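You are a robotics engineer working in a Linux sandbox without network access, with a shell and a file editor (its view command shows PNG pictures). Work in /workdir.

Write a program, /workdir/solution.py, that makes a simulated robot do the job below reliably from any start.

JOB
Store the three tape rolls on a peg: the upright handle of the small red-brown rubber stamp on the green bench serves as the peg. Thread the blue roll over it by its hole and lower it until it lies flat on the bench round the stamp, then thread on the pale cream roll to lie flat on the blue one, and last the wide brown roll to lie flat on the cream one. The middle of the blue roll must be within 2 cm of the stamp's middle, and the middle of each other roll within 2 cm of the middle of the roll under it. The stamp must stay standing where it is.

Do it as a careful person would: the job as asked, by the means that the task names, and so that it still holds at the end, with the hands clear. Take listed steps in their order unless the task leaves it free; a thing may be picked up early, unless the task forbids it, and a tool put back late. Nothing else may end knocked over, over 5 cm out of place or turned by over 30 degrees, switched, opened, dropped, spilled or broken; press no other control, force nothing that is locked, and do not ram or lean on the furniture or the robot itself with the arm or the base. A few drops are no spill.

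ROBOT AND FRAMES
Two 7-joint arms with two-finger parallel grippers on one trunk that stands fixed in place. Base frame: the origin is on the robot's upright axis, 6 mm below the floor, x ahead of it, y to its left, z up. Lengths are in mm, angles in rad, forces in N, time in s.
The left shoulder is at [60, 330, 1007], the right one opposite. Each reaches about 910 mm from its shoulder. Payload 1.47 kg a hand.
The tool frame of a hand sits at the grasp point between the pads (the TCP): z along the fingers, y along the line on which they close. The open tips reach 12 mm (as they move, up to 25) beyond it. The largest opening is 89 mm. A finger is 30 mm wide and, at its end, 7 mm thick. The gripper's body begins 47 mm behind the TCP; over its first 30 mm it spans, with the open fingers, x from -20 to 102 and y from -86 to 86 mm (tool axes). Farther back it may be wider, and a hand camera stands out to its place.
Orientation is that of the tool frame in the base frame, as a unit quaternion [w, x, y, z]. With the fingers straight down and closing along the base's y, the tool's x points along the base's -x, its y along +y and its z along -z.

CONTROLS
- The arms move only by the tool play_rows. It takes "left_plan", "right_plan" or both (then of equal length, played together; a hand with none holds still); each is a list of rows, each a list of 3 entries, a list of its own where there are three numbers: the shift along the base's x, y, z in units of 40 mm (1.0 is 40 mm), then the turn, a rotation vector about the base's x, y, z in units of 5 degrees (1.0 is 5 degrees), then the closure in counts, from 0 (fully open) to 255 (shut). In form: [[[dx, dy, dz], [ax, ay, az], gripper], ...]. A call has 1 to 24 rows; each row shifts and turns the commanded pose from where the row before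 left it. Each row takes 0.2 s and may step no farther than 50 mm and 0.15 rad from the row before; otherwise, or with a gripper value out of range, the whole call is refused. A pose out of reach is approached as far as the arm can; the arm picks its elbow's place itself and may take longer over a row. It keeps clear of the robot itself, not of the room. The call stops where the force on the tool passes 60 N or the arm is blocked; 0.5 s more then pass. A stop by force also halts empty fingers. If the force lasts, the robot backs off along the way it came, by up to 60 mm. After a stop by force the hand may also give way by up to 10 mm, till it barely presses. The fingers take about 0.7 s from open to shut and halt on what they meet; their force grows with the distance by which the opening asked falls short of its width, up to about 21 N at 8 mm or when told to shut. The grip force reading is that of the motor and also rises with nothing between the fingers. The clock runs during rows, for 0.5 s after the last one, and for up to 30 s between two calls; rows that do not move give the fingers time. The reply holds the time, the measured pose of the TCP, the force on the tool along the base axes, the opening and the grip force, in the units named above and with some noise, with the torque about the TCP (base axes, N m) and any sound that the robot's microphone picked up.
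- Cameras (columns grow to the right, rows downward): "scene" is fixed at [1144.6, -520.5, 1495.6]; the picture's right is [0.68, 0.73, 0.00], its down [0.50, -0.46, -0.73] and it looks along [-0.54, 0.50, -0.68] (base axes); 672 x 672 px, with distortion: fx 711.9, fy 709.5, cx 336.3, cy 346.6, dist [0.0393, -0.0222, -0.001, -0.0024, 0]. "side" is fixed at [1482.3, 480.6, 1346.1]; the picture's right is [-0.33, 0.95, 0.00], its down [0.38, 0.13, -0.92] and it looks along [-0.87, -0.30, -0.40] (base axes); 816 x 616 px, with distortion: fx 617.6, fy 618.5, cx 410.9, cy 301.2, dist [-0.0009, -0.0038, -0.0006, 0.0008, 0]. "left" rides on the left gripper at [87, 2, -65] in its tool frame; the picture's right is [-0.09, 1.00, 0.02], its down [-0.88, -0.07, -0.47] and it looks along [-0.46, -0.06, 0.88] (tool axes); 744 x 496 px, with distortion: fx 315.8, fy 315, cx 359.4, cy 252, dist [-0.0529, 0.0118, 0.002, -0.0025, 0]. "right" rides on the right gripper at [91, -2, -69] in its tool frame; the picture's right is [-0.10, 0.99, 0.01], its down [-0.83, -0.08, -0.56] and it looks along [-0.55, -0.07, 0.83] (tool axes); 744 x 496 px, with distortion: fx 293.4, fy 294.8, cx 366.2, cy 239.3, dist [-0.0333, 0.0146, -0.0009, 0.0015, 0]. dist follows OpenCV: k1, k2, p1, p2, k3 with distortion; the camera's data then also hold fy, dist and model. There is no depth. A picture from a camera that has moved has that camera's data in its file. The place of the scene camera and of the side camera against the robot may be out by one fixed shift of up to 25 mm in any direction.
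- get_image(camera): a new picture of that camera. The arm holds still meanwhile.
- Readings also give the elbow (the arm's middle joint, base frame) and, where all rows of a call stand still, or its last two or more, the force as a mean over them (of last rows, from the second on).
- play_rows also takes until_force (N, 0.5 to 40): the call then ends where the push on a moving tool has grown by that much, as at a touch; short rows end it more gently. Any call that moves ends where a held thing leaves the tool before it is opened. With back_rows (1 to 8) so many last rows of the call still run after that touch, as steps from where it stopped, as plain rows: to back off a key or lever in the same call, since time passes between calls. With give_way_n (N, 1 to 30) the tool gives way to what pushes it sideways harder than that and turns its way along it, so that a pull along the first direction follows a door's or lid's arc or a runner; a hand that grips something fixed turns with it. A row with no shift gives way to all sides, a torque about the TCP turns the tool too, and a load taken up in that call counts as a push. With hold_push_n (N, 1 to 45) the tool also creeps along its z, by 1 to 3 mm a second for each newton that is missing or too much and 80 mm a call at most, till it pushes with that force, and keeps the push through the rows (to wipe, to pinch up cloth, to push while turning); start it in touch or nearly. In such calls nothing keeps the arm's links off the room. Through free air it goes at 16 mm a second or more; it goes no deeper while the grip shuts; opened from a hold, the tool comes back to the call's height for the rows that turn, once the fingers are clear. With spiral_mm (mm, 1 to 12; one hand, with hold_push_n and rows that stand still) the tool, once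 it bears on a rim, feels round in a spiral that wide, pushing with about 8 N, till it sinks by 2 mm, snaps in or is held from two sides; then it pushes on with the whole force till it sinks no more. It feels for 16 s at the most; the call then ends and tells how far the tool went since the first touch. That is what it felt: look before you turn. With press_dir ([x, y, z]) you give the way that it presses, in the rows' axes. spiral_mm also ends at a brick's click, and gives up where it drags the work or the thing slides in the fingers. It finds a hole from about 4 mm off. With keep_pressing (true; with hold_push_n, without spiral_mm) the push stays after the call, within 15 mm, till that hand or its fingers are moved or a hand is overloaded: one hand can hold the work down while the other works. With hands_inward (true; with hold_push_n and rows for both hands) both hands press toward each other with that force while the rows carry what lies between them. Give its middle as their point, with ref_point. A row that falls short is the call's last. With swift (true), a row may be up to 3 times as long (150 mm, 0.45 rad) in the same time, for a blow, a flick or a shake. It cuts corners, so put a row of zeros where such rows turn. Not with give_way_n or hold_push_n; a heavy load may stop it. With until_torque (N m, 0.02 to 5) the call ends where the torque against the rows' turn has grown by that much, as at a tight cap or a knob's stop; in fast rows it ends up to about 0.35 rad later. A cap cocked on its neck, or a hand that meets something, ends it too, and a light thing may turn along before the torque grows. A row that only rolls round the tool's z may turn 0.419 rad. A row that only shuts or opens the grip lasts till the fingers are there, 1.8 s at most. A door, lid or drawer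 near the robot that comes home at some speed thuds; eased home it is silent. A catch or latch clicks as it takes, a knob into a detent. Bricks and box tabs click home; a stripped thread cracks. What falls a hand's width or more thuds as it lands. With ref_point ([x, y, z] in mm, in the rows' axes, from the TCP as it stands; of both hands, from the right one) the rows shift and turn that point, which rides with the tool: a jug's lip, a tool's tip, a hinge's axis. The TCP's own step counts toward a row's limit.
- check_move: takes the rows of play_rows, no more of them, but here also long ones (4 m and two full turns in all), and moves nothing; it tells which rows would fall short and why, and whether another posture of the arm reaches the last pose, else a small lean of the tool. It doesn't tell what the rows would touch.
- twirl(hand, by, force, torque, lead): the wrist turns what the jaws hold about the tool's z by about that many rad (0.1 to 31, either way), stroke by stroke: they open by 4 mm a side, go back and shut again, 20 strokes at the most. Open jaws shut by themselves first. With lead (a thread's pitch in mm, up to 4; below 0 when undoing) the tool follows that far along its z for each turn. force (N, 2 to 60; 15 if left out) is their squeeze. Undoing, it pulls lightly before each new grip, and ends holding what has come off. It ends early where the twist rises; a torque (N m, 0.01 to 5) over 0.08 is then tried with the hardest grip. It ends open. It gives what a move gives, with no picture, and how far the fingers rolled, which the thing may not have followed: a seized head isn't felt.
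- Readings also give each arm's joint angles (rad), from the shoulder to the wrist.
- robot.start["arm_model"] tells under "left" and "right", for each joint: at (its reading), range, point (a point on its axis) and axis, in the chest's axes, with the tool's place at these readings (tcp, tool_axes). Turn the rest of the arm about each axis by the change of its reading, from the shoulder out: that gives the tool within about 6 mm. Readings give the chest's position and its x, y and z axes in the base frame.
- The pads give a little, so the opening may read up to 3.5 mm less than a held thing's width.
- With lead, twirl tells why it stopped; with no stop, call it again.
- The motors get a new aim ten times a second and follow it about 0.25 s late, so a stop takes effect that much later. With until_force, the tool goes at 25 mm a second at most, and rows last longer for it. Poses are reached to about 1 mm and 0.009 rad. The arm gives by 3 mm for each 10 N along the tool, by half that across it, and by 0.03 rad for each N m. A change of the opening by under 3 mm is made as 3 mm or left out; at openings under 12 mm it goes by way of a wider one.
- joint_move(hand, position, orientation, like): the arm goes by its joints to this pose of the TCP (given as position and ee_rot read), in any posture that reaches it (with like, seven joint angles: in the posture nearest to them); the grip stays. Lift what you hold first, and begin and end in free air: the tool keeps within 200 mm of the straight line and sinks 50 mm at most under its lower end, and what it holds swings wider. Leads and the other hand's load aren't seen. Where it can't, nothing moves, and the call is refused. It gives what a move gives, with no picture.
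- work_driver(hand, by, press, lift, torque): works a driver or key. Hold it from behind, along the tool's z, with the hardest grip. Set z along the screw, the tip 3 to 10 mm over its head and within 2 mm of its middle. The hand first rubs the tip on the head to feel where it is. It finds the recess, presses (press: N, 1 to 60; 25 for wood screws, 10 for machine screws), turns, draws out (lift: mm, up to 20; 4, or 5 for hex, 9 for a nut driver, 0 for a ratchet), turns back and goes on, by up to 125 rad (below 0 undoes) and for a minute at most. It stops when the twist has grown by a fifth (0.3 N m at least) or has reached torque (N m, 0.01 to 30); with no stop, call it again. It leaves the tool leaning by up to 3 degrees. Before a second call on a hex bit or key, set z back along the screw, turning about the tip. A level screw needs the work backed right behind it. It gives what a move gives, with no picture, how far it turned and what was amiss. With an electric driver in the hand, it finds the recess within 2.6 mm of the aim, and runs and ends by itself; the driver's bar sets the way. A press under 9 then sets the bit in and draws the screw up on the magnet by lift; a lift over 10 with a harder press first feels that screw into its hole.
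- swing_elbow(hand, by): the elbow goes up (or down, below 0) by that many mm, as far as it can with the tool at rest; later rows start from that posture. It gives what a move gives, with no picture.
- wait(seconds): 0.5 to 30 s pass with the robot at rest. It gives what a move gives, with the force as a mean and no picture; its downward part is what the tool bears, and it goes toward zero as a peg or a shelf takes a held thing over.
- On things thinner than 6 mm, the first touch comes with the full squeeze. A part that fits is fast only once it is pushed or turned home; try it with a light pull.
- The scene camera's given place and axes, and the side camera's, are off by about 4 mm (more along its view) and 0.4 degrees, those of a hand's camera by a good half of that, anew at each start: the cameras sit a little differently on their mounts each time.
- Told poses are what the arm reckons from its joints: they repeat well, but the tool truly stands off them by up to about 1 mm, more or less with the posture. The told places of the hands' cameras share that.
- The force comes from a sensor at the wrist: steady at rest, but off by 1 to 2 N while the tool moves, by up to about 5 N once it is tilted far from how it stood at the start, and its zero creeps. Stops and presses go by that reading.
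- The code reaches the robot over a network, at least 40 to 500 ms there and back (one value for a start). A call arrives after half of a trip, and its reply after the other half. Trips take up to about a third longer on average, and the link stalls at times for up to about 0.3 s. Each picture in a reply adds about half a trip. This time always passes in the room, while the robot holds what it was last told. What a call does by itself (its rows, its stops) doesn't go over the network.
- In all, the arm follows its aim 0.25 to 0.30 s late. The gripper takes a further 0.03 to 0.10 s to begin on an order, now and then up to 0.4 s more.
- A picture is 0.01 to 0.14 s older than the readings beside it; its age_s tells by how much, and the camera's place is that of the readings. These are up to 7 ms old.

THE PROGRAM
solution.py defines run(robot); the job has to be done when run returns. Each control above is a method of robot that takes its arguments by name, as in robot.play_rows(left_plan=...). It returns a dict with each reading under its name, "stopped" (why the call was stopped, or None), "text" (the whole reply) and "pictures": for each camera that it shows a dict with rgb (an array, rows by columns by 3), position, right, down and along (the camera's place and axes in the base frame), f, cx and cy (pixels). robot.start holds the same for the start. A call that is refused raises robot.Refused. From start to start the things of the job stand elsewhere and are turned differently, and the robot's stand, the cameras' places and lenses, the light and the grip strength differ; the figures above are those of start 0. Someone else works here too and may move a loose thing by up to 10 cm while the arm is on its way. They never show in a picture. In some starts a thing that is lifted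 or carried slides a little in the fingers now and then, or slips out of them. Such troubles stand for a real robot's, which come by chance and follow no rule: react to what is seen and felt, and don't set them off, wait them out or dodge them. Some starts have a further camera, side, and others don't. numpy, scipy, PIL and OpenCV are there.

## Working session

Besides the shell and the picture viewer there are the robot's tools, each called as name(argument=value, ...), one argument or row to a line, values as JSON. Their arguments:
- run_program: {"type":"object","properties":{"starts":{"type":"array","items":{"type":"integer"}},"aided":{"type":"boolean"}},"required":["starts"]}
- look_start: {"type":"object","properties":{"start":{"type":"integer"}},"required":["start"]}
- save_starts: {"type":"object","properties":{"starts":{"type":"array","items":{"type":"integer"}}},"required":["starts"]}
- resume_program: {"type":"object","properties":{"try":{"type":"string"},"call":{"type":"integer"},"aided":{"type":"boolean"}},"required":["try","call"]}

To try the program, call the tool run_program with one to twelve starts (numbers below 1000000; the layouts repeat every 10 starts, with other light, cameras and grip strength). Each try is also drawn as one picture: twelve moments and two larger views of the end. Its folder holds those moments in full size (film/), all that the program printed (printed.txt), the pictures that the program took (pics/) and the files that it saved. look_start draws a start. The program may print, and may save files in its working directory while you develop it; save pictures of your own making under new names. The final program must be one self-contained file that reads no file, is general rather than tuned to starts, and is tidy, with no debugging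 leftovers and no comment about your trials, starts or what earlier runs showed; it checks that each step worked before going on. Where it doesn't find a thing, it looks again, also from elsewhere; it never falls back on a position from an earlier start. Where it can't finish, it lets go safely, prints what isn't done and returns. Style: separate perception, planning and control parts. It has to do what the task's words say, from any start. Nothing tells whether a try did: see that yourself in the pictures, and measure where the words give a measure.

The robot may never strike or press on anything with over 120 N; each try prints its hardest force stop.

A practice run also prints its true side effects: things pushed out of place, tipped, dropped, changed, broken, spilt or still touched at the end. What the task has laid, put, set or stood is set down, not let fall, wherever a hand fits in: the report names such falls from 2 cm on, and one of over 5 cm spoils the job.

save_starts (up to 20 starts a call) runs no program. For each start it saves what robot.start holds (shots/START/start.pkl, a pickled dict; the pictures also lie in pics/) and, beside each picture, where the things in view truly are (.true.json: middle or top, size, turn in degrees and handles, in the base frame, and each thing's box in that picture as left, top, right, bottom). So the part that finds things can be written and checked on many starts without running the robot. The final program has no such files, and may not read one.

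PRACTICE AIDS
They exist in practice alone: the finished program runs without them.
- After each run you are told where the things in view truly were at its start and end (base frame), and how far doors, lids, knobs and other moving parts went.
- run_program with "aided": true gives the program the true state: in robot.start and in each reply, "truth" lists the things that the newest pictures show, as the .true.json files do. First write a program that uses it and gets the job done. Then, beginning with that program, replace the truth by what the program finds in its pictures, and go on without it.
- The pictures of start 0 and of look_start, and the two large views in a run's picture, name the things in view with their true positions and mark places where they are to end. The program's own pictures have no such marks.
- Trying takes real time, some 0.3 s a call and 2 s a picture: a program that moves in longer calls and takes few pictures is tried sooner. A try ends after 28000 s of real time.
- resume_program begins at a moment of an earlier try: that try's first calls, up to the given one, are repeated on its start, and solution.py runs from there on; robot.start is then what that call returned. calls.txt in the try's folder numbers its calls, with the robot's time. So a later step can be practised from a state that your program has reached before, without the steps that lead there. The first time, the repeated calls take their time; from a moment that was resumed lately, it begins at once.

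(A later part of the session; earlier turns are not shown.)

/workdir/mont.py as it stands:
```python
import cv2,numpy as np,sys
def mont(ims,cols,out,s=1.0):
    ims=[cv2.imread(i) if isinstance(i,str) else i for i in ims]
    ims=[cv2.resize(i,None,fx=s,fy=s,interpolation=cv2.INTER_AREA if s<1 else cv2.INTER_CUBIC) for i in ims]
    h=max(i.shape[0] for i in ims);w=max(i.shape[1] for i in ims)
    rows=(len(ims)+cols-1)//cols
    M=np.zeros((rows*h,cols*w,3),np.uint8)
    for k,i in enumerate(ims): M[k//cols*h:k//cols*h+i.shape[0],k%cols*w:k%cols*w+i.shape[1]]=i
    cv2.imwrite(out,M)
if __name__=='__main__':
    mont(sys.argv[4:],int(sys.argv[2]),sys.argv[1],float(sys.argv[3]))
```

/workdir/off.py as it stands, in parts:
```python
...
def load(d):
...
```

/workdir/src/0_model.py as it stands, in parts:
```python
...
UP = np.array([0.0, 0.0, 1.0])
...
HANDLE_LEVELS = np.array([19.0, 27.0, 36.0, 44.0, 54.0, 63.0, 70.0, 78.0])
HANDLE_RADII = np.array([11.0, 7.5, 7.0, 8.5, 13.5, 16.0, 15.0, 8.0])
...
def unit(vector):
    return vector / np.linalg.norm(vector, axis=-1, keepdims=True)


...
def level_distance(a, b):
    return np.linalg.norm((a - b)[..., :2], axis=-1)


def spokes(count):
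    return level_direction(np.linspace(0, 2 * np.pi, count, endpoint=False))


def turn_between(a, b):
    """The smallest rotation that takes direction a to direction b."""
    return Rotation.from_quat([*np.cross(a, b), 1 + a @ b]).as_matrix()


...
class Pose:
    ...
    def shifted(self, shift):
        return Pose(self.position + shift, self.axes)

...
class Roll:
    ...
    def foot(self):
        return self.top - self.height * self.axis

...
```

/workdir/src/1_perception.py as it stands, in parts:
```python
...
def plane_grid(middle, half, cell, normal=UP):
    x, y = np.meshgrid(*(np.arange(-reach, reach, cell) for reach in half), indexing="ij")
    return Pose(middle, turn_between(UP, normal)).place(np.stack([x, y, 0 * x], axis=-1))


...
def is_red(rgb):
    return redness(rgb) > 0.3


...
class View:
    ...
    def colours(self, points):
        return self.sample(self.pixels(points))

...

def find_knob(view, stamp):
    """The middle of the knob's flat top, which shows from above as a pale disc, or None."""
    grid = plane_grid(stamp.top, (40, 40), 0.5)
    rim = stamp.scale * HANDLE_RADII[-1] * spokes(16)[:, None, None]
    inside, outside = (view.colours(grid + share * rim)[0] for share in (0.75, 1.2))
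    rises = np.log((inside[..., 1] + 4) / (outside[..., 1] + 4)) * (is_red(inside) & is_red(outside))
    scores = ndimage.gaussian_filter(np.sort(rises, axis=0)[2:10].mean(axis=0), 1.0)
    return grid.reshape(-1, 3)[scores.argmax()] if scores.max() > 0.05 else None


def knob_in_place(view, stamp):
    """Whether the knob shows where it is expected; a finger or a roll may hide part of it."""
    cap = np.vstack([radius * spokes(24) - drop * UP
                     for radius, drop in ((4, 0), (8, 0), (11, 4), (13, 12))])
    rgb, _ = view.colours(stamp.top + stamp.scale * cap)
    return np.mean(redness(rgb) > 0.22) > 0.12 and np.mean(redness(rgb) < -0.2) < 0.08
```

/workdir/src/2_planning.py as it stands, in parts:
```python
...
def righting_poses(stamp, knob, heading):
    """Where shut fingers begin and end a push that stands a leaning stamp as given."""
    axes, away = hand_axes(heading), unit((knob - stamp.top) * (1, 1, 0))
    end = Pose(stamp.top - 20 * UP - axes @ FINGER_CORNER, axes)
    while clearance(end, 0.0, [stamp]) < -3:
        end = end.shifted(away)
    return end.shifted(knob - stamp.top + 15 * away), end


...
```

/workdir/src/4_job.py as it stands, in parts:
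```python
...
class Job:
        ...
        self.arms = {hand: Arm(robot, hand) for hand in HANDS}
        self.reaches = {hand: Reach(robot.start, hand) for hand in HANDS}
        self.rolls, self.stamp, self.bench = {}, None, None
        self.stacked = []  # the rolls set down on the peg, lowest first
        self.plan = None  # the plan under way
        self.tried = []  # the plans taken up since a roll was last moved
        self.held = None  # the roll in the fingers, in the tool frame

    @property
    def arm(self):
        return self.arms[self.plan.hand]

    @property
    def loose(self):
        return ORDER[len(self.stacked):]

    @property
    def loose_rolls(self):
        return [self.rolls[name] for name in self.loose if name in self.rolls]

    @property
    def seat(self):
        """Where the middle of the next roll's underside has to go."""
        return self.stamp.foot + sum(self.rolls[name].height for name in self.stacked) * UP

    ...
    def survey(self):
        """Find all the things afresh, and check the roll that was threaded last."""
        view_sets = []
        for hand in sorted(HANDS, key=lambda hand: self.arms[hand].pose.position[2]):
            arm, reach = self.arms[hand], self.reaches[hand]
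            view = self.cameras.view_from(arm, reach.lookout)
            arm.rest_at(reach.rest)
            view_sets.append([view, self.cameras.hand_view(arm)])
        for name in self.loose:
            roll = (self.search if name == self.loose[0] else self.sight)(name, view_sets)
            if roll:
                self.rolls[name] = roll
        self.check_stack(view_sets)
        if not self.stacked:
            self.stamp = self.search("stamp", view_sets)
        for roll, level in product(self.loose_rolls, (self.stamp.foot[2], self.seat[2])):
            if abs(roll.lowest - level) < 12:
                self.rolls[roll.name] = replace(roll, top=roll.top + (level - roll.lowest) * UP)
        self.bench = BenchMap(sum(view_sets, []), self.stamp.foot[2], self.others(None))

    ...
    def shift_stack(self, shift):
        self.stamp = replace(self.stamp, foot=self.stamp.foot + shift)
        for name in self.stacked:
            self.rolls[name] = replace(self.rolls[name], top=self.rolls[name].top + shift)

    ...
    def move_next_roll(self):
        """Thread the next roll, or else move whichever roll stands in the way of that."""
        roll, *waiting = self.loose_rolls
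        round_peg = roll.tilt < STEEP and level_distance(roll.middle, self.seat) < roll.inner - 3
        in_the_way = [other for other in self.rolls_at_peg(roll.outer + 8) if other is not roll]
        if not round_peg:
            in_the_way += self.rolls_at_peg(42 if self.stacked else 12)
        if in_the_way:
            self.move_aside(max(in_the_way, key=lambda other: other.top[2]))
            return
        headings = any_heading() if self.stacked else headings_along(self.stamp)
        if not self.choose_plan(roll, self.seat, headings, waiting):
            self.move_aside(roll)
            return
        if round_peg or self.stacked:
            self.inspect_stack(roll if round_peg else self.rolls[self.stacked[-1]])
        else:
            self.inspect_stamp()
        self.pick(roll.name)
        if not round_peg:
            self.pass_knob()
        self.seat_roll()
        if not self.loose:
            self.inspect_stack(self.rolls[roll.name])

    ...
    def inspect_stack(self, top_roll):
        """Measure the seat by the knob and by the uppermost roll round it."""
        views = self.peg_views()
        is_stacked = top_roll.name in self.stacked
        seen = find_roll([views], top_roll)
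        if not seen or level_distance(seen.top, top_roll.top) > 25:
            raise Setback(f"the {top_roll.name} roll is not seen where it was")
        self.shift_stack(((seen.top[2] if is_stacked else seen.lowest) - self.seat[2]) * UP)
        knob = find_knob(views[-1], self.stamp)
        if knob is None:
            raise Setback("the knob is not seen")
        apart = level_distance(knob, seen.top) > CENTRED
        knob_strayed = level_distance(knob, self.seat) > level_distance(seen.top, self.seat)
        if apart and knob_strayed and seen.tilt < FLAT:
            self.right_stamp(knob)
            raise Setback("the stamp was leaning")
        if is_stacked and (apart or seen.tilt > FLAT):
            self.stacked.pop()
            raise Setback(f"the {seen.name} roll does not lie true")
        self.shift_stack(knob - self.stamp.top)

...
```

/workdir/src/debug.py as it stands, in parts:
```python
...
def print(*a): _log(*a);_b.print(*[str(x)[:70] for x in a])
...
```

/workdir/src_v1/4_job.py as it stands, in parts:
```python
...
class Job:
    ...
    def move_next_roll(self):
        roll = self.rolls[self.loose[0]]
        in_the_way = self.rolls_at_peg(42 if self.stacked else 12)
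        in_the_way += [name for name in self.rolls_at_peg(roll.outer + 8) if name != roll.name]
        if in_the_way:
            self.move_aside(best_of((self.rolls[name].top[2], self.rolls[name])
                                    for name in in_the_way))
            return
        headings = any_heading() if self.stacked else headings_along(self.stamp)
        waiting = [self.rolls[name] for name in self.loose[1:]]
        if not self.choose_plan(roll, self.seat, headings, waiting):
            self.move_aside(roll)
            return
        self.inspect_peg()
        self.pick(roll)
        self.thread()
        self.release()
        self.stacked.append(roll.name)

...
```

View /workdir/v/knobs.png

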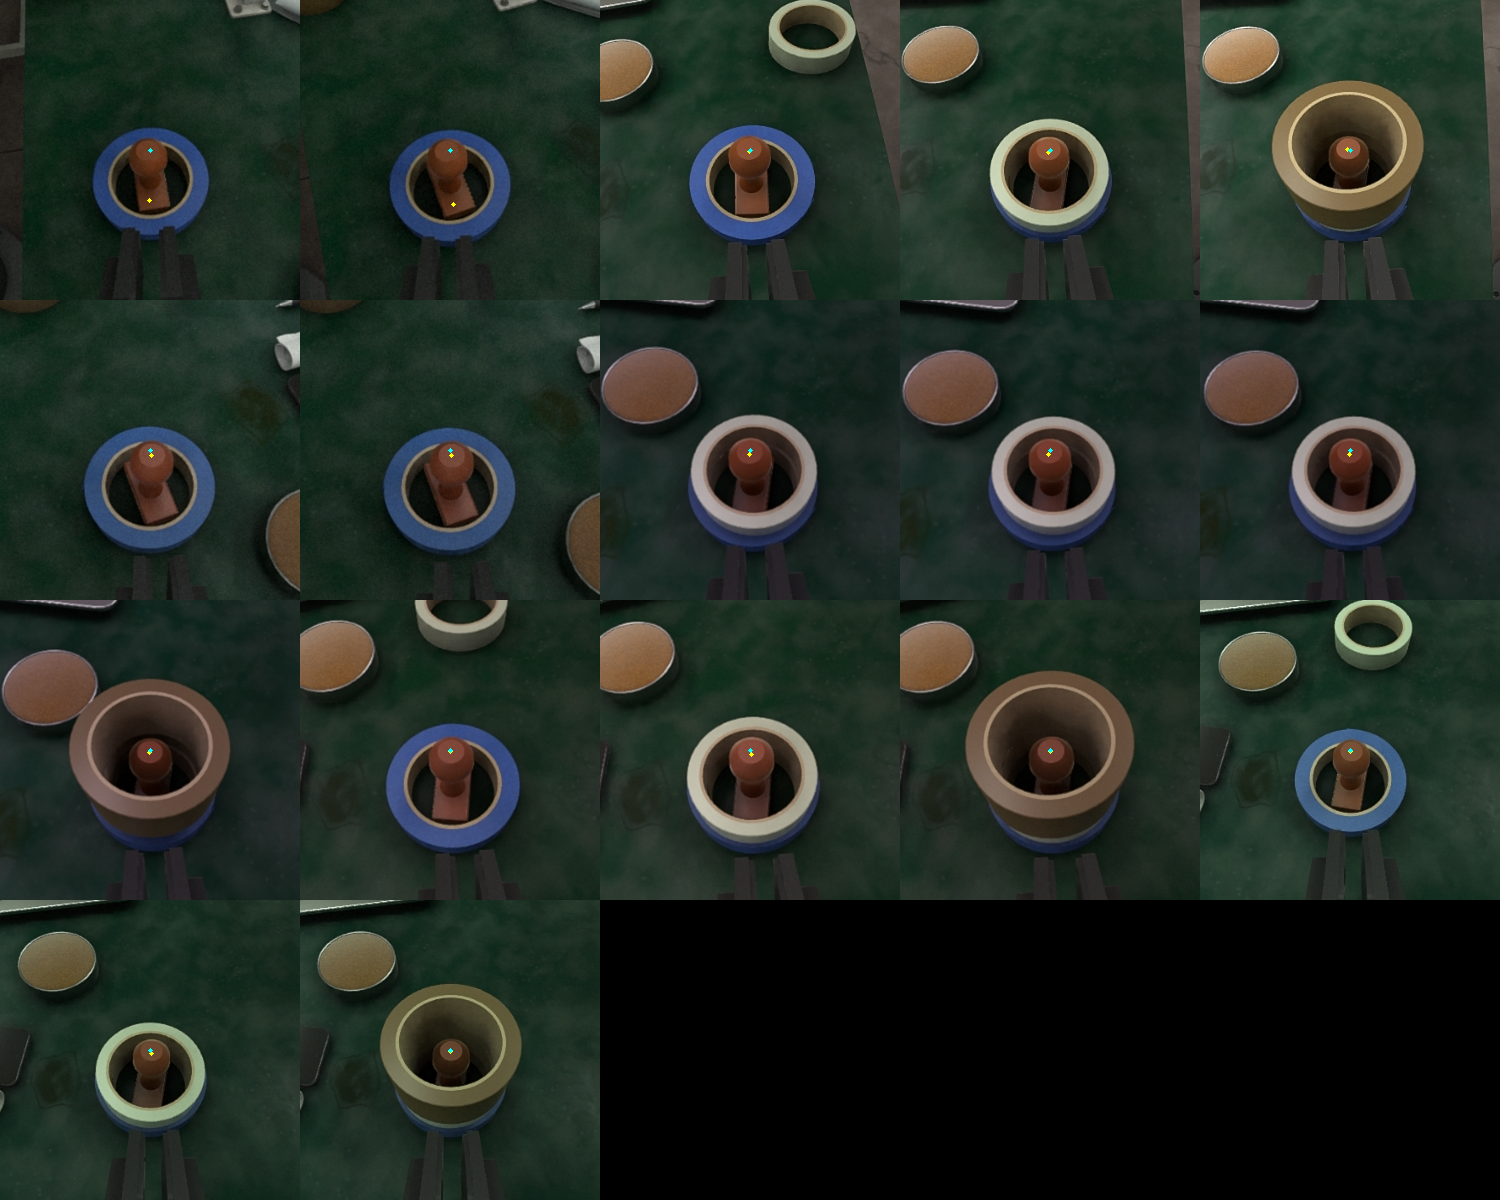

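```bash
cd /workdir && ls runs && cat > t8.py <<'E'
from off import *
import mont
KZ,KR=63.5,16.0
def fk(views,stamp,d=1.5,cap=0.5):
    knob=stamp.foot+stamp.scale*KZ*UP
    grid = plane_grid(knob, (36, 36), 0.5)
    scores=[]
    for view in views:
        rim = spokes(24) @ turn_between(UP, unit(view.position - knob)).T
        inside, outside = (view.colours(grid + (stamp.scale*KR+o) * rim[:, None, None])[0] for o in (-d,d))
        step = np.linalg.norm(np.log((inside + 10) / (outside + 10)), axis=-1)
        scores.append(np.mean(is_red(inside) * np.tanh(step / cap), axis=0))
    s=ndimage.gaussian_filter(np.mean(scores,axis=0),1.0)
    k=grid.reshape(-1,3)[s.argmax()]
    second=s[level_distance(grid,k)>6].max()
    return k-knob,s.max(),second
ims=[]
for d in sorted(glob.glob('runs/00[5-9]_*')+glob.glob('runs/010_*')):
    try: L=load(d)
    except Exception as ex: print(d,'skip',repr(ex));continue
    for i,e in enumerate(L):
        if e['tag'] in('inspect_stack','inspect_peg','inspect_stamp') and L[i-1]['tag']==e['tag'] and 'stamp' in e['T']:
            st=e['T']['stamp'];v=e['view']
            t=time.time();k,s,s2=fk([L[i-1]['view'],v],st)
            print(d[5:],i,e['tag'][8:],e['hand'],k[:2],round(s,2),round(s2,2),round(time.time()-t,2))
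E
python3 t8.py
```

```text
002_start0
003_start0
005_start0
005_start2
005_start4
006_start1
006_start10
006_start11
006_start14
006_start3
006_start5
006_start6
006_start7
006_start8
006_start9
007_start1
007_start3
008_start0
008_start1
008_start6
009_start0
009_start10
009_start11
009_start12
009_start14
009_start2
009_start4
009_start5
009_start6
009_start7
009_start8
009_start9
010_start1
010_start11
010_start12
010_start3
runs/007_start1 skip FileNotFoundError(2, 'No such file or directory')
runs/007_start3 skip FileNotFoundError(2, 'No such file or directory')
009_start0 5 peg left [-2.   0.5] 0.74 0.43 0.11
009_start10 5 peg left [ 0. -2.] 0.76 0.46 0.11
009_start10 16 peg right [-3.  3.] 0.8 0.48 0.11
009_start10 27 peg left [ 1.  -2.5] 0.73 0.47 0.11
009_start11 5 peg right [ 1.5 -0.5] 0.84 0.44 0.1
009_start11 16 peg left [ 0.  -1.5] 0.79 0.42 0.1
009_start11 23 peg left [ 0.5 -1.5] 0.78 0.44 0.11
009_start11 30 peg left [ 0.5 -1.5] 0.79 0.43 0.12
009_start11 37 peg left [ 0.5 -1.5] 0.79 0.43 0.11
009_start11 44 peg left [ 0.  -1.5] 0.79 0.44 0.1
009_start11 51 peg left [ 0.5 -1.5] 0.78 0.43 0.11
009_start11 58 peg left [ 0.5 -1.5] 0.8 0.44 0.11
009_start11 65 peg left [ 0.  -1.5] 0.78 0.44 0.11
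009_start11 72 peg left [ 0.  -1.5] 0.78 0.42 0.11
009_start11 79 peg left [ 0.5 -1. ] 0.79 0.43 0.11
009_start11 86 peg left [ 0.5 -1.5] 0.79 0.43 0.11
009_start11 93 peg left [ 0.5 -1.5] 0.8 0.42 0.11
009_start11 100 peg left [ 0.5 -1.5] 0.79 0.42 0.11
009_start11 107 peg left [ 0.5 -1.5] 0.78 0.44 0.11
009_start11 114 peg left [ 0.5 -1.5] 0.79 0.42 0.11
009_start11 121 peg left [ 0.5 -1.5] 0.77 0.43 0.11
009_start11 128 peg left [ 0. -1.] 0.78 0.44 0.11
009_start11 135 peg left [ 0.5 -1.5] 0.8 0.44 0.11
009_start11 142 peg left [ 0.5 -1.5] 0.79 0.44 0.11
009_start11 149 peg left [ 0.  -1.5] 0.78 0.42 0.11
009_start11 156 peg left [ 0.  -1.5] 0.78 0.42 0.11
009_start11 163 peg left [ 0.5 -1.5] 0.79 0.43 0.11
009_start11 170 peg left [ 0. -1.] 0.78 0.42 0.11
009_start12 5 peg right [ 0.  -2.5] 0.82 0.41 0.1
009_start12 16 peg right [-1.  -2.5] 0.8 0.45 0.1
009_start12 24 peg right [-1.  -2.5] 0.81 0.45 0.1
009_start12 32 peg right [-1.  -2.5] 0.81 0.47 0.1
009_start12 40 peg right [-0.5 -2.5] 0.8 0.48 0.1
009_start12 48 peg right [-1.  -2.5] 0.8 0.47 0.1
009_start12 56 peg right [-1.  -2.5] 0.8 0.46 0.1
009_start12 64 peg right [-1.  -2.5] 0.81 0.45 0.1
009_start14 5 peg right [-2. -1.] 0.79 0.45 0.1
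009_start14 16 peg right [-2. -2.] 0.8 0.46 0.11
009_start14 26 peg left [-0.5  0.5] 0.67 0.38 0.1
009_start2 5 peg right [1.5 3.5] 0.69 0.44 0.11
009_start2 16 peg right [2. 2.] 0.71 0.46 0.11
009_start2 26 peg left [2. 0.] 0.72 0.33 0.11
009_start4 5 peg right [0.  5.5] 0.62 0.46 0.1
009_start4 16 peg right [2.  5.5] 0.64 0.47 0.11
009_start4 26 peg left [ 2.5 -2.5] 0.73 0.42 0.11
009_start5 5 peg left [ 3.  -1.5] 0.8 0.38 0.11
009_start6 5 peg right [-1.   0.5] 0.8 0.43 0.11
009_start7 5 peg right [-3.  -0.5] 0.82 0.42 0.1
009_start8 5 peg left [ 0.  -3.5] 0.74 0.43 0.11
009_start8 16 peg right [0. 1.] 0.79 0.43 0.11
009_start9 5 peg left [1.5 0. ] 0.79 0.42 0.11
010_start1 5 stamp left [ 0.5 -1. ] 0.76 0.43 0.11
010_start1 17 stack left [ 0.5 -0.5] 0.77 0.46 0.11
010_start1 28 stack left [ 0.5 -0.5] 0.73 0.42 0.11
010_start1 35 stack left [0. 0.] 0.75 0.46 0.11
010_start11 5 stamp left [ 0.  -1.5] 0.77 0.41 0.11
010_start11 17 stack left [ 0.  -0.5] 0.79 0.42 0.11
010_start11 28 stack left [ 0. -1.] 0.74 0.34 0.11
010_start11 35 stack left [ 0.5 -1.5] 0.75 0.38 0.11
010_start12 5 stamp left [ 0.5 -0.5] 0.84 0.46 0.1
010_start12 17 stack right [-0.5 -2.5] 0.81 0.46 0.1
010_start12 26 stack right [-0.5 -3. ] 0.81 0.46 0.11
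010_start12 37 stack left [ 1.  -0.5] 0.79 0.41 0.11
010_start12 45 stack left [ 1.  -0.5] 0.79 0.42 0.11
010_start12 53 stack left [ 1.  -0.5] 0.8 0.43 0.11
010_start12 60 stack left [0.5 0. ] 0.84 0.58 0.11
010_start3 5 stamp left [ 2.5 -3. ] 0.71 0.45 0.1
010_start3 17 stack right [-3.   1.5] 0.86 0.47 0.11
010_start3 23 stack right [-2.  1.] 0.78 0.44 0.11
010_start3 29 stack left [ 3.  -3.5] 0.78 0.46 0.11
010_start3 40 stack left [ 1.5 -3. ] 0.71 0.43 0.11
010_start3 47 stack left [ 1.5 -3.5] 0.76 0.56 0.11
```

```bash
cd /workdir && python3 - <<'E'
import re
p='src/1_perception.py';s=open(p).read()
a=s.index('def find_knob(');b=s.index('def knob_in_place')
s=s[:a]+'''def find_knob(views, stamp):
    """The middle of the round red knob, sought near where it is expected, or None."""
    grid, scores = plane_grid(stamp.knob, (36, 36), 0.5), []
    for view in views:
        rim = spokes(24) @ turn_between(UP, unit(view.position - stamp.knob)).T
        inside, outside = (view.colours(grid + radius * rim[:, None, None])[0]
                           for radius in stamp.scale * HANDLE_RADII.max() + np.array([-1.5, 1.5]))
        contrast = np.linalg.norm(np.log((inside + 10) / (outside + 10)), axis=-1)
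        scores.append(is_red(inside) * np.tanh(2 * contrast))
    scores = ndimage.gaussian_filter(np.mean(scores, axis=(0, 1)), 1.0)
    return grid.reshape(-1, 3)[scores.argmax()] if scores.max() > 0.5 else None


'''+s[b:]
open(p,'w').write(s)
p='src/0_model.py';s=open(p).read()
s=s.replace('''    @property
    def pose(self):
        return Pose(self.foot,''','''    @property
    def knob(self):
        return self.foot + self.scale * HANDLE_LEVELS[HANDLE_RADII.argmax()] * UP

    @property
    def pose(self):
        return Pose(self.foot,''')
open(p,'w').write(s)
p='src/2_planning.py';s=open(p).read()
s=s.replace("unit((knob - stamp.top) * (1, 1, 0))","unit((knob - stamp.knob) * (1, 1, 0))")
s=s.replace("end = Pose(stamp.top - 20 * UP - axes","end = Pose(stamp.knob - 5 * UP - axes")
s=s.replace("end.shifted(knob - stamp.top + 15 * away)","end.shifted(knob - stamp.knob + 15 * away)")
open(p,'w').write(s)
p='src/4_job.py';s=open(p).read()
s=s.replace("find_knob(views[-1], self.stamp)","find_knob(views, self.stamp)")
s=s.replace("self.shift_stack(knob - self.stamp.top)","self.shift_stack(knob - self.stamp.knob)")
s=s.replace('''        for roll, level in product(self.loose_rolls, (self.stamp.foot[2], self.seat[2])):
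            if abs(roll.lowest - level) < 12:
''','''        for roll in self.loose_rolls:
            on_stack = level_distance(roll.middle, self.seat) < roll.inner
            level = (self.seat if on_stack else self.stamp.foot)[2]
            if abs(roll.lowest - level) < 18:
''')
open(p,'w').write(s)
E
sh build.sh src/debug.py && echo ok
```

```text
ok
```

run_program(
  starts=[13,15,16,17,18,19,20,21,22,23,24,25],
  aided=true,
)

```text
start 13: the program ran to its end; ended at 87 s after 55 calls; force stops 0; side effects: none; picture: runs/011_start13/film.png
truly, at the start (base frame, mm): masking tape middle [613.0, 155.0, 773.0], turned -104.0 degrees; bench back top [677.0, 103.0, 761.0], turned 87.0 degrees; clear tape roll middle [595.0, -242.0, 773.0], turned 54.0 degrees; brown tape roll middle [616.0, 314.0, 785.0], turned -105.0 degrees; rubber stamp middle [680.0, -54.0, 800.0], turned 87.0 degrees
truly, at the end (base frame, mm): masking tape middle [679.0, -54.0, 773.0], turned -114.0 degrees; bench back top [677.0, 103.0, 761.0], turned 87.0 degrees; clear tape roll middle [595.0, -242.0, 773.0], turned 54.0 degrees; brown tape roll middle [616.0, 314.0, 785.0], turned -105.0 degrees; rubber stamp middle [680.0, -54.0, 800.0], turned 87.0 degrees
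Not done: no hand can move the cream roll. Not on the peg: cream, brow

start 15: the program ran to its end; ended at 761 s after 461 calls; force stops 0; side effects: none; picture: runs/011_start15/film.png
truly, at the start (base frame, mm): masking tape middle [744.0, 72.0, 769.0], turned -60.0 degrees; bench back top [654.0, 153.0, 757.0], turned 89.0 degrees; clear tape roll middle [653.0, -300.0, 769.0], turned 137.0 degrees; brown tape roll middle [576.0, 276.0, 781.0], turned 75.0 degrees; rubber stamp middle [604.0, -103.0, 796.0], turned 89.0 degrees
truly, at the end (base frame, mm): masking tape middle [717.0, 11.0, 769.0], turned -59.0 degrees; bench back top [654.0, 153.0, 757.0], turned 89.0 degrees; clear tape roll middle [653.0, -300.0, 769.0], turned 137.0 degrees; brown tape roll middle [576.0, 276.0, 781.0], turned 75.0 degrees; rubber stamp middle [604.0, -103.0, 796.0], turned 89.0 degrees; oil pad middle [892.0, -150.0, 767.0], turned 118.0 degrees; mobile phone middle [931.0, -22.0, 761.0], turned 93.0 degrees; white polishing cloth middle [942.0, 37.0, 767.0], its own corners [[1020.0, 45.0, 765.0], [872.0, 47.0, 767.0], [867.0, 57.0, 770.0], [1013.0, 53.0, 763.0]], 31% lying open; pen middle [963.0, 100.0, 762.0], turned 177.0 degrees; kitchen scale middle [894.0, -351.0, 766.0], turned 85.0 degrees; zip bag middle [963.0, 236.0, 773.0]; strip bundle middle [1134.0, -166.0, 793.0], turned -146.0 degrees
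truly, parts that move: kitchen scale tare button slides from 0 (shut) to 2 (open) mm: -0 at the start, -0 to -0 on the way, -0 at the end
Setback: the blue roll is not seen where it was
Setback: the blue roll is not seen where it was
Setback: the blue roll is not seen where it was
Setback: the blue roll is not seen where it was
Setback: the blue roll is not seen where it was
Setback: the blue roll is not seen where it was
Setback: the blue roll is not seen where it was
Setback: the blue roll is not seen where it was
Setback: the blue roll is not seen where it was
Setback: the blue roll is not seen where it was
Setback: the blue roll is not seen where it was
Setback: the blue roll is not seen where it was
Setback: the blue roll is not seen where it was
Setback: the blue roll is not seen where it was
Setback: the blue roll is not seen where it was
Setback: the blue roll is not seen where it was
Setback: the blue roll is not seen where it was
Setback: the blue roll is not seen where it was
Setback: the blue roll is not seen where it was
Setback: the blue roll is not seen where it was
Setback: the blue roll is not seen where it was
Setback: the blue roll is not seen where it was
Setback: the blue roll is not seen where it was
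Setback: the blue roll is not seen where it was
Setback: the blue roll is not seen where it was
Setback: the blue roll is not seen where it was
Setback: the blue roll is not seen where it was
Setback: the blue roll is not seen where it was
Setback: the blue roll is not seen where it was
Setback: the blue roll is not seen where it was
Not done: too many setbacks. Not on the peg: blue, cream, brown.

start 16: the program ran to its end; ended at 844 s after 518 calls; force stops 0; side effects: none; picture: runs/011_start16/film.png
truly, at the start (base frame, mm): masking tape middle [639.0, 155.0, 773.0], turned -95.0 degrees; bench back top [675.0, 61.0, 761.0], turned 86.0 degrees; clear tape roll middle [587.0, -285.0, 773.0], turned 73.0 degrees; brown tape roll middle [804.0, 243.0, 785.0], turned 35.0 degrees; rubber stamp middle [749.0, -183.0, 800.0], turned 86.0 degrees
truly, at the end (base frame, mm): masking tape middle [748.0, -183.0, 773.0], turned -96.0 degrees; bench back top [675.0, 61.0, 761.0], turned 86.0 degrees; clear tape roll middle [747.0, -183.0, 798.0], turned 67.0 degrees; brown tape roll middle [804.0, 243.0, 785.0], turned 35.0 degrees; rubber stamp middle [749.0, -183.0, 800.0], turned 86.0 degrees; zip bag middle [988.0, 125.0, 777.0]; dusty plastic strip middle [761.0, 633.0, 763.0], turned 88.0 degrees; dusty plastic strip middle [768.0, 642.0, 763.0], turned 88.0 degrees; dusty plastic strip middle [770.0, 645.0, 768.0], turned 91.0 degrees; dusty plastic strip middle [759.0, 648.0, 773.0], turned 81.0 degrees; dusty plastic strip middle [756.0, 656.0, 778.0], turned 91.0 degrees; dusty plastic strip middle [752.0, 654.0, 768.0], turned 91.0 degrees; dusty plastic strip middle [748.0, 652.0, 763.0], turned 88.0 degrees; dusty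 plastic strip middle [761.0, 657.0, 773.0], turned 81.0 degrees; dusty plastic strip middle [770.0, 666.0, 782.0], turned 77.0 degrees; dusty plastic strip middle [779.0, 666.0, 778.0], turned 91.0 degrees
truly, parts that move: kitchen scale tare button slides from 0 (shut) to 2 (open) mm: -0 at the start, -0 to -0 on the way, -0 at the end
Setback: the brown roll is not seen where it was
Setback: the brown roll is not seen where it was
Setback: the brown roll is not seen where it was
Setback: the brown roll is not seen where it was
Setback: the brown roll is not seen where it was
Setback: the brown roll is not seen where it was
Setback: the brown roll is not seen where it was
Setback: the brown roll is not seen where it was
Setback: the brown roll is not seen where it was
Setback: the brown roll is not seen where it was
Setback: the brown roll is not seen where it was
Setback: the brown roll is not seen where it was
Setback: the brown roll is not seen where it was
Setback: the brown roll is not seen where it was
Setback: the brown roll is not seen where it was
Setback: the brown roll is not seen where it was
Setback: the brown roll is not seen where it was
Setback: the brown roll is not seen where it was
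Setback: the brown roll is not seen where it was
Setback: the brown roll is not seen where it was
Setback: the brown roll is not seen where it was
Setback: the brown roll is not seen where it was
Setback: the brown roll is not seen where it was
Setback: the brown roll is not seen where it was
Setback: the brown roll is not seen where it was
Setback: the brown roll is not seen where it was
Setback: the brown roll is not seen where it was
Setback: the brown roll is not seen where it was
Not done: too many setbacks. Not on the peg: brown.

start 17: the program ran to its end; ended at 229 s after 157 calls; force stops 0; side effects: none; picture: runs/011_start17/film.png
truly, at the start (base frame, mm): masking tape middle [713.0, 40.0, 766.0], turned 26.0 degrees; bench back top [731.0, 71.0, 753.0], turned 83.0 degrees; clear tape roll middle [610.0, -327.0, 765.0], turned 61.0 degrees; brown tape roll middle [743.0, 179.0, 777.0], turned 172.0 degrees; rubber stamp middle [744.0, -121.0, 792.0], turned 83.0 degrees
truly, at the end (base frame, mm): masking tape middle [744.0, -121.0, 766.0], turned 22.0 degrees; bench back top [731.0, 71.0, 753.0], turned 83.0 degrees; clear tape roll middle [744.0, -120.0, 790.0], turned 75.0 degrees; brown tape roll middle [745.0, -120.0, 826.0], turned 175.0 degrees; rubber stamp middle [744.0, -121.0, 792.0], turned 83.0 degrees
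truly, parts that move: kitchen scale tare button slides from 0 (shut) to 2 (open) mm: -0 at the start, -0 to -0 on the way, -0 at the end
Setback: the brown roll is not seen where it was
Setback: the brown roll is not seen where it was
Done: the blue, cream and brown rolls lie stacked round the stamp.

start 18: the program ran to its end; ended at 223 s after 134 calls; force stops 0; side effects: none; picture: runs/011_start18/film.png
truly, at the start (base frame, mm): masking tape middle [610.0, 70.0, 780.0], turned 142.0 degrees; bench back top [680.0, 102.0, 768.0], turned 87.0 degrees; clear tape roll middle [638.0, -312.0, 780.0], turned 28.0 degrees; brown tape roll middle [700.0, 260.0, 792.0], turned -178.0 degrees; rubber stamp middle [634.0, -95.0, 807.0], turned 87.0 degrees
truly, at the end (base frame, mm): masking tape middle [635.0, -95.0, 780.0], turned 123.0 degrees; bench back top [680.0, 102.0, 768.0], turned 87.0 degrees; clear tape roll middle [633.0, -95.0, 805.0], turned 60.0 degrees; brown tape roll middle [633.0, -96.0, 841.0], turned 166.0 degrees; rubber stamp middle [634.0, -95.0, 807.0], turned 87.0 degrees
truly, parts that move: kitchen scale tare button slides from 0 (shut) to 2 (open) mm: -0 at the start, -0 to -0 on the way, -0 at the end
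Done: the blue, cream and brown rolls lie stacked round the stamp.

start 19: the program ran to its end; ended at 215 s after 134 calls; force stops 0; side effects: none; picture: runs/011_start19/film.png
truly, at the start (base frame, mm): masking tape middle [800.0, 101.0, 780.0], turned -82.0 degrees; bench back top [743.0, 86.0, 767.0], turned 86.0 degrees; clear tape roll middle [729.0, -320.0, 779.0], turned -157.0 degrees; brown tape roll middle [704.0, 280.0, 791.0], turned 25.0 degrees; rubber stamp middle [675.0, -119.0, 806.0], turned 86.0 degrees
truly, at the end (base frame, mm): masking tape middle [675.0, -120.0, 780.0], turned -108.0 degrees; bench back top [743.0, 86.0, 767.0], turned 86.0 degrees; clear tape roll middle [675.0, -118.0, 804.0], turned -139.0 degrees; brown tape roll middle [675.0, -120.0, 840.0], turned -8.0 degrees; rubber stamp middle [675.0, -119.0, 806.0], turned 86.0 degrees
truly, parts that move: kitchen scale tare button slides from 0 (shut) to 2 (open) mm: -0 at the start, -0 to -0 on the way, -0 at the end
Done: the blue, cream and brown rolls lie stacked round the stamp.

start 20: the program ran to its end; ended at 750 s after 532 calls; force stops 0; side effects: tape brown tipped; picture: runs/011_start20/film.png
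truly, at the start (base frame, mm): masking tape middle [735.0, 94.0, 778.0], turned -80.0 degrees; bench back top [649.0, 161.0, 766.0], turned 90.0 degrees; clear tape roll middle [693.0, -238.0, 778.0], turned 129.0 degrees; brown tape roll middle [595.0, 308.0, 790.0], turned 74.0 degrees; rubber stamp middle [673.0, -38.0, 805.0], turned 90.0 degrees
truly, at the end (base frame, mm): masking tape middle [672.0, -38.0, 778.0], turned -90.0 degrees; bench back top [649.0, 161.0, 766.0], turned 90.0 degrees; clear tape roll middle [673.0, -39.0, 803.0], turned 115.0 degrees; brown tape roll middle [609.0, 37.0, 818.0], turned 65.0 degrees; rubber stamp middle [672.0, -37.0, 805.0], turned 90.0 degrees; oil pad middle [900.0, -115.0, 776.0], turned 80.0 degrees; kitchen scale middle [890.0, -295.0, 775.0], turned 63.0 degrees; mobile phone middle [930.0, -7.0, 770.0], turned 94.0 degrees; white polishing cloth middle [940.0, 52.0, 775.0], its own corners [[1017.0, 62.0, 774.0], [870.0, 60.0, 776.0], [864.0, 70.0, 778.0], [1010.0, 70.0, 772.0]], 31% lying open; kitchen scale tare button middle [992.0, -285.0, 785.0], slid to -0.0 (shut 0.0, open 2.0); pen middle [960.0, 116.0, 770.0], turned 178.0 degrees
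truly, parts that move: kitchen scale tare button slides from 0 (shut) to 2 (open) mm: -0 at the start, -0 to -0 on the way, -0 at the end
Setback: the blue roll is not seen where it was
Setback: the blue roll is not seen where it was
Setback: the blue roll is not seen where it was
Setback: the blue roll is not seen where it was
Setback: the blue roll is not seen where it was
Setback: the blue roll is not seen where it was
Setback: the blue roll is not seen where it was
Setback: the blue roll is not seen where it was
Setback: the blue roll is not seen where it was
Setback: the blue roll is not seen where it was
Setback: the blue roll is not seen where it was
Setback: the blue roll is not seen where it was
Setback: the blue roll is not seen where it was
Setback: the blue roll is not seen where it was
Setback: the blue roll is not seen where it was
Setback: the blue roll is not seen where it was
Setback: stopped in row 4 (right hand): the held thing left the tool; 
Setback: stopped in row 10 (left hand): the held thing left the tool; 
Setback: the brown roll is not seen where it was
Setback: the brown roll is not seen where it was
Setback: the brown roll is not seen where it was
Setback: the brown roll is not seen where it was
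Setback: the brown roll is not seen where it was
Setback: stopped in row 7 (left hand): the held thing left the tool; t
Setback: the brown roll is not seen where it was
Setback: the brown roll is not seen where it was
Setback: the brown roll is not seen where it was
Setback: the brown roll is not seen where it was
Not done: too many setbacks. Not on the peg: brown.

start 21: the program ran to its end; ended at 278 s after 178 calls; force stops 0; side effects: none; picture: runs/011_start21/film.png
truly, at the start (base frame, mm): masking tape middle [585.0, 138.0, 780.0], turned 23.0 degrees; bench back top [645.0, 200.0, 768.0], turned 91.0 degrees; clear tape roll middle [717.0, -182.0, 780.0], turned 9.0 degrees; brown tape roll middle [632.0, 385.0, 792.0], turned -4.0 degrees; rubber stamp middle [707.0, 35.0, 807.0], turned 91.0 degrees
truly, at the end (base frame, mm): masking tape middle [706.0, 35.0, 780.0], turned 14.0 degrees; bench back top [645.0, 200.0, 768.0], turned 91.0 degrees; clear tape roll middle [706.0, 33.0, 805.0], turned 9.0 degrees; brown tape roll middle [706.0, 34.0, 841.0], turned -28.0 degrees; rubber stamp middle [707.0, 35.0, 807.0], turned 91.0 degrees
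truly, parts that move: kitchen scale tare button slides from 0 (shut) to 2 (open) mm: -0 at the start, -0 to -0 on the way, -0 at the end
Setback: stopped in row 5 (left hand): the held thing left the tool; t
Setback: stopped in row 10 (left hand): the held thing left the tool; 
Done: the blue, cream and brown rolls lie stacked round the stamp.

start 22: the program ran to its end; ended at 302 s after 174 calls; force stops 0; side effects: none; picture: runs/011_start22/film.png
truly, at the start (base frame, mm): masking tape middle [817.0, 20.0, 773.0], turned -89.0 degrees; bench back top [729.0, 110.0, 760.0], turned 89.0 degrees; clear tape roll middle [701.0, -273.0, 772.0], turned -20.0 degrees; brown tape roll middle [720.0, 207.0, 784.0], turned 92.0 degrees; rubber stamp middle [754.0, -98.0, 799.0], turned 89.0 degrees
truly, at the end (base frame, mm): masking tape middle [754.0, -97.0, 773.0], turned -55.0 degrees; bench back top [729.0, 110.0, 760.0], turned 89.0 degrees; clear tape roll middle [755.0, -97.0, 797.0], turned -7.0 degrees; brown tape roll middle [755.0, -98.0, 833.0], turned 80.0 degrees; rubber stamp middle [754.0, -98.0, 799.0], turned 89.0 degrees
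truly, parts that move: kitchen scale tare button slides from 0 (shut) to 2 (open) mm: -0 at the start, -0 to -0 on the way, -0 at the end
Setback: the blue roll is not seen where it was
Setback: stopped in row 6 (right hand): the held thing left the tool; 
Done: the blue, cream and brown rolls lie stacked round the stamp.

start 23: the program ran to its end; ended at 203 s after 134 calls; force stops 0; side effects: none; picture: runs/011_start23/film.png
truly, at the start (base frame, mm): masking tape middle [613.0, 155.0, 773.0], turned -104.0 degrees; bench back top [677.0, 103.0, 761.0], turned 87.0 degrees; clear tape roll middle [595.0, -242.0, 773.0], turned 54.0 degrees; brown tape roll middle [616.0, 314.0, 785.0], turned -105.0 degrees; rubber stamp middle [680.0, -54.0, 800.0], turned 87.0 degrees
truly, at the end (base frame, mm): masking tape middle [680.0, -54.0, 773.0], turned -117.0 degrees; bench back top [677.0, 103.0, 761.0], turned 87.0 degrees; clear tape roll middle [679.0, -53.0, 798.0], turned 62.0 degrees; brown tape roll middle [681.0, -53.0, 834.0], turned -127.0 degrees; rubber stamp middle [680.0, -54.0, 800.0], turned 87.0 degrees
truly, parts that move: kitchen scale tare button slides from 0 (shut) to 2 (open) mm: -0 at the start, -0 to -0 on the way, -0 at the end
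Done: the blue, cream and brown rolls lie stacked round the stamp.

start 24: the program ran to its end; ended at 711 s after 501 calls; force stops 0; side effects: none; picture: runs/011_start24/film.png
truly, at the start (base frame, mm): masking tape middle [780.0, 87.0, 771.0], turned -179.0 degrees; bench back top [734.0, 151.0, 758.0], turned 87.0 degrees; clear tape roll middle [765.0, -314.0, 770.0], turned 42.0 degrees; brown tape roll middle [818.0, 266.0, 782.0], turned 81.0 degrees; rubber stamp middle [779.0, -30.0, 797.0], turned 87.0 degrees
truly, at the end (base frame, mm): masking tape middle [778.0, -31.0, 771.0], turned -155.0 degrees; bench back top [734.0, 151.0, 758.0], turned 87.0 degrees; clear tape roll middle [779.0, -31.0, 795.0], turned 94.0 degrees; brown tape roll middle [818.0, 266.0, 782.0], turned 81.0 degrees; rubber stamp middle [779.0, -30.0, 797.0], turned 87.0 degrees; zip bag middle [1045.0, 222.0, 774.0]; pen middle [1041.0, 87.0, 764.0], turned 175.0 degrees; white polishing cloth middle [1017.0, 25.0, 768.0], its own corners [[1095.0, 30.0, 767.0], [948.0, 37.0, 768.0], [943.0, 48.0, 771.0], [1089.0, 39.0, 765.0]], 31% lying open; mobile phone middle [1004.0, -34.0, 763.0], turned 91.0 degrees
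truly, parts that move: kitchen scale tare button slides from 0 (shut) to 2 (open) mm: -0 at the start, -0 to -0 on the way, -0 at the end
Setback: the blue roll is not seen where it was
Setback: the brown roll is not seen where it was
Setback: the brown roll is not seen where it was
Setback: the brown roll is not seen where it was
Setback: the brown roll is not seen where it was
Setback: the brown roll is not seen where it was
Setback: the brown roll is not seen where it was
Setback: the brown roll is not seen where it was
Setback: the brown roll is not seen where it was
Setback: the brown roll is not seen where it was
Setback: the brown roll is not seen where it was
Setback: the brown roll is not seen where it was
Setback: the brown roll is not seen where it was
Setback: the brown roll is not seen where it was
Setback: the brown roll is not seen where it was
Setback: the brown roll is not seen where it was
Setback: the brown roll is not seen where it was
Setback: the brown roll is not seen where it was
Setback: the brown roll is not seen where it was
Setback: the brown roll is not seen where it was
Setback: the brown roll is not seen where it was
Setback: the brown roll is not seen where it was
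Setback: the brown roll is not seen where it was
Setback: the brown roll is not seen where it was
Setback: the brown roll is not seen where it was
Setback: the brown roll is not seen where it was
Setback: the brown roll is not seen where it was
Setback: the brown roll is not seen where it was
Not done: too many setbacks. Not on the peg: brown.

start 25: the program ran to its end; ended at 206 s after 134 calls; force stops 0; side effects: none; picture: runs/011_start25/film.png
truly, at the start (base frame, mm): masking tape middle [744.0, 72.0, 769.0], turned -60.0 degrees; bench back top [654.0, 153.0, 757.0], turned 89.0 degrees; clear tape roll middle [653.0, -300.0, 769.0], turned 137.0 degrees; brown tape roll middle [576.0, 276.0, 781.0], turned 75.0 degrees; rubber stamp middle [604.0, -103.0, 796.0], turned 89.0 degrees; kitchen scale middle [894.0, -351.0, 766.0], turned 85.0 degrees; oil pad middle [892.0, -150.0, 767.0], turned 118.0 degrees
truly, at the end (base frame, mm): masking tape middle [603.0, -103.0, 769.0], turned -73.0 degrees; bench back top [654.0, 153.0, 757.0], turned 89.0 degrees; clear tape roll middle [604.0, -103.0, 794.0], turned 165.0 degrees; brown tape roll middle [603.0, -103.0, 830.0], turned 47.0 degrees; rubber stamp middle [604.0, -103.0, 796.0], turned 89.0 degrees
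truly, parts that move: kitchen scale tare button slides from 0 (shut) to 2 (open) mm: -0 at the start, -0 to -0 on the way, -0 at the end
Done: the blue, cream and brown rolls lie stacked round the stamp.
```

```bash
cd /workdir && for s in 13; do echo == $s; tail -n 22 runs/011_start$s/out.txt | cut -c1-230; done; for s in 15; do echo == $s; head -n 14 runs/011_start$s/out.txt | cut -c1-230; done; for s in 16 24; do echo == $s; tail -n 10 runs/011_start$s/out.txt | cut -c1-260; done; tail -n 25 runs/011_start13/calls.txt | cut -c1-200
```

```text
== 13
survey 4 [] stamp[676.3 -54.1 759. ] yaw87.2 s1.03 blue[616.2 153.8 784.1] r36.8/56.3 tilt0.0 cream[ 597.1 -241.6  783. ] r37.2/49.9 tilt0.0 brown[611.8 315.4 807.4] r37.0/52.1 tilt0.0 
   TRUE blue[613.0, 155.0, 773.0]t0 cream[595.0, -242.0, 773.0]t0 brown[616.0, 314.0, 785.0]t0 stamp[680.0, -54.0, 800.0]t0y87.0
choose_plan True left 1 -80 267 28.0 [676.3 -54.1 759. ]
inspect_stamp stamp[679.7 -50.6 762.8] yaw86.8 s1.02 [679.7 -50.6 762.8]
inspect_roll blue[612.3 157.6 786.3] r37.9/57.0 tilt0.0
pick 53.9 [567.  154.5 795.5] 21.2 [-0.  0.  0.]
check_hold blue[611.2 161.2 889.5] r37.9/57.0 tilt1.3 21.2
check_hold blue[679.9 -51.1 889.6] r37.9/57.0 tilt0.2 21.2
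lower 64.1 False [ 0.2  0.2 33.4]
check_hold blue[679.7 -50.3 821.7] r37.9/57.0 tilt0.3 21.2
lower 70.2 True [0.2 0.1 0.3]
survey 8 ['blue'] stamp[679.7 -50.6 762.8] yaw86.8 s1.02 blue[679.7 -50.6 788.3] r37.9/57.0 tilt0.0 cream[619.1 310.4 787.6] r37.3/51.6 tilt0.0 brown[613.  316.  811.8] r37.4/52.7 tilt0.0 
   TRUE blue[679.0, -54.0, 773.0]t0 cream[595.0, -242.0, 773.0]t0 brown[616.0, 314.0, 785.0]t0 stamp[680.0, -54.0, 800.0]t0y87.0
choose_plan False left 1 -80 267 28.0 [679.7 -50.6 788.3]
choose_plan False left 1 -80 267 28.0 [635.  160.  762.8]
choose_plan False left 1 -80 267 28.0 [710.  190.  762.8]
choose_plan False left 1 -80 267 28.0 [605.   85.  762.8]
choose_plan False left 1 -80 267 28.0 [740.  265.  762.8]
choose_plan False left 1 -80 267 28.0 [695.  100.  762.8]
choose_plan False left 1 -80 267 28.0 [740.  355.  762.8]
Not done: no hand can move the cream roll. Not on the peg: cream, brown.
== 15
survey 4 [] stamp[ 603.4 -107.1  750.7] yaw89.2 s1.04 blue[743.4  72.3 776.2] r36.9/57.1 tilt0.0 cream[ 656.5 -297.5  775. ] r37.3/50.6 tilt0.0 brown[574.3 277.2 799. ] r37.2/52.1 tilt0.0 
   TRUE blue[744.0, 72.0, 769.0]t0 cream[653.0, -300.0, 769.0]t0 brown[576.0, 276.0, 781.0]t0 stamp[604.0, -103.0, 796.0]t0y89.0
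choose_plan True left 1 -80 269 28.0 [ 603.4 -107.1  750.7]
inspect_stamp stamp[ 603.  -101.   757.3] yaw89.2 s1.02 [ 603.  -101.   757.3]
Setback: the blue roll is not seen where it was
survey 8 [] stamp[ 602.9 -106.   752.2] yaw89.1 s1.03 blue[742.6  73.  777.6] r36.8/56.9 tilt0.0 cream[ 656.2 -297.5  776.5] r37.3/50.5 tilt0.0 brown[573.9 277.3 800.5] r37.1/52.0 tilt0.0 
   TRUE blue[744.0, 72.0, 769.0]t0 cream[653.0, -300.0, 769.0]t0 brown[576.0, 276.0, 781.0]t0 stamp[604.0, -103.0, 796.0]t0y89.0
choose_plan True left -1 -60 269 28.0 [ 602.9 -106.   752.2]
inspect_stamp stamp[ 602.7 -101.4  756.5] yaw88.5 s1.02 [ 602.7 -101.4  756.5]
Setback: the blue roll is not seen where it was
survey 12 [] stamp[ 602.7 -104.7  753.3] yaw89.4 s1.03 blue[742.   73.5 778.6] r36.7/56.8 tilt0.0 cream[ 656.4 -297.5  777.6] r37.3/50.6 tilt0.0 brown[573.8 277.3 801.6] r37.1/52.0 tilt0.0 
   TRUE blue[744.0, 72.0, 769.0]t0 cream[653.0, -300.0, 769.0]t0 brown[576.0, 276.0, 781.0]t0 stamp[604.0, -103.0, 796.0]t0y89.0
choose_plan True left 1 -60 269 28.0 [ 602.7 -104.7  753.3]
inspect_stamp stamp[ 603.  -100.7  757.3] yaw89.1 s1.02 [ 603.  -100.7  757.3]
== 16
choose_plan True left -1 -60 -50 28.0 [ 747.6 -181.3  812.9]
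inspect_stack stamp[ 748.1 -182.3  761.4] yaw85.9 s1.02 [ 748.1 -182.3  810.7]
Setback: the brown roll is not seen where it was
survey 105 ['blue', 'cream'] stamp[ 748.1 -182.3  761.4] yaw85.9 s1.02 blue[ 748.1 -182.3  786.7] r37.9/56.5 tilt0.0 cream[ 748.1 -182.3  810.7] r37.3/50.0 tilt0.0 brown[804.3 245.  810.2] r36.9/52.5 tilt0.0 
   TRUE blue[748.0, -183.0, 773.0]t0 cream[747.0, -183.0, 798.0]t0 brown[804.0, 243.0, 785.0]t0 stamp[749.0, -183.0, 800.0]t0y86.0
can_follow False
choose_plan True left 1 -70 -70 28.0 [ 748.1 -182.3  810.7]
inspect_stack stamp[ 748.1 -181.8  763. ] yaw85.9 s1.02 [ 748.1 -181.8  812.2]
Setback: the brown roll is not seen where it was
Not done: too many setbacks. Not on the peg: brown.
== 24
   TRUE blue[778.0, -31.0, 771.0]t0 cream[779.0, -31.0, 795.0]t0 brown[818.0, 266.0, 782.0]t0 stamp[779.0, -30.0, 797.0]t0y87.0
choose_plan True left -1 -30 -40 28.0 [778.7 -29.  811.3]
inspect_stack stamp[778.2 -29.  761.9] yaw86.5 s1.02 [778.2 -29.  811.2]
Setback: the brown roll is not seen where it was
survey 102 ['blue', 'cream'] stamp[778.2 -29.  761.9] yaw86.5 s1.02 blue[778.2 -29.  787.1] r37.5/56.6 tilt0.0 cream[778.2 -29.  811.2] r37.3/50.2 tilt0.0 brown[820.7 263.  810.9] r35.9/52.9 tilt0.0 
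   TRUE blue[778.0, -31.0, 771.0]t0 cream[779.0, -31.0, 795.0]t0 brown[818.0, 266.0, 782.0]t0 stamp[779.0, -30.0, 797.0]t0y87.0
choose_plan True left -1 -10 -20 28.0 [778.2 -29.  811.2]
inspect_stack stamp[777.7 -29.5 761.9] yaw86.5 s1.02 [777.7 -29.5 811.3]
Setback: the brown roll is not seen where it was
Not done: too many setbacks. Not on the peg: brown.
31 49.1 s get_image
32 50.3 s play_rows
33 52.4 s play_rows
34 53.9 s play_rows
35 55.9 s play_rows
36 56.1 s get_image
37 59.0 s play_rows
38 59.2 s get_image
39 60.5 s play_rows
40 64.1 s play_rows
41 64.3 s get_image
42 65.6 s play_rows
43 70.2 s play_rows
44 71.5 s play_rows
45 73.5 s play_rows
46 75.2 s play_rows
47 76.5 s play_rows
48 79.9 s play_rows
49 80.1 s get_image
50 81.6 s joint_move
51 81.9 s get_image
52 84.1 s play_rows
53 84.3 s get_image
54 86.6 s joint_move
55 86.8 s get_image
```

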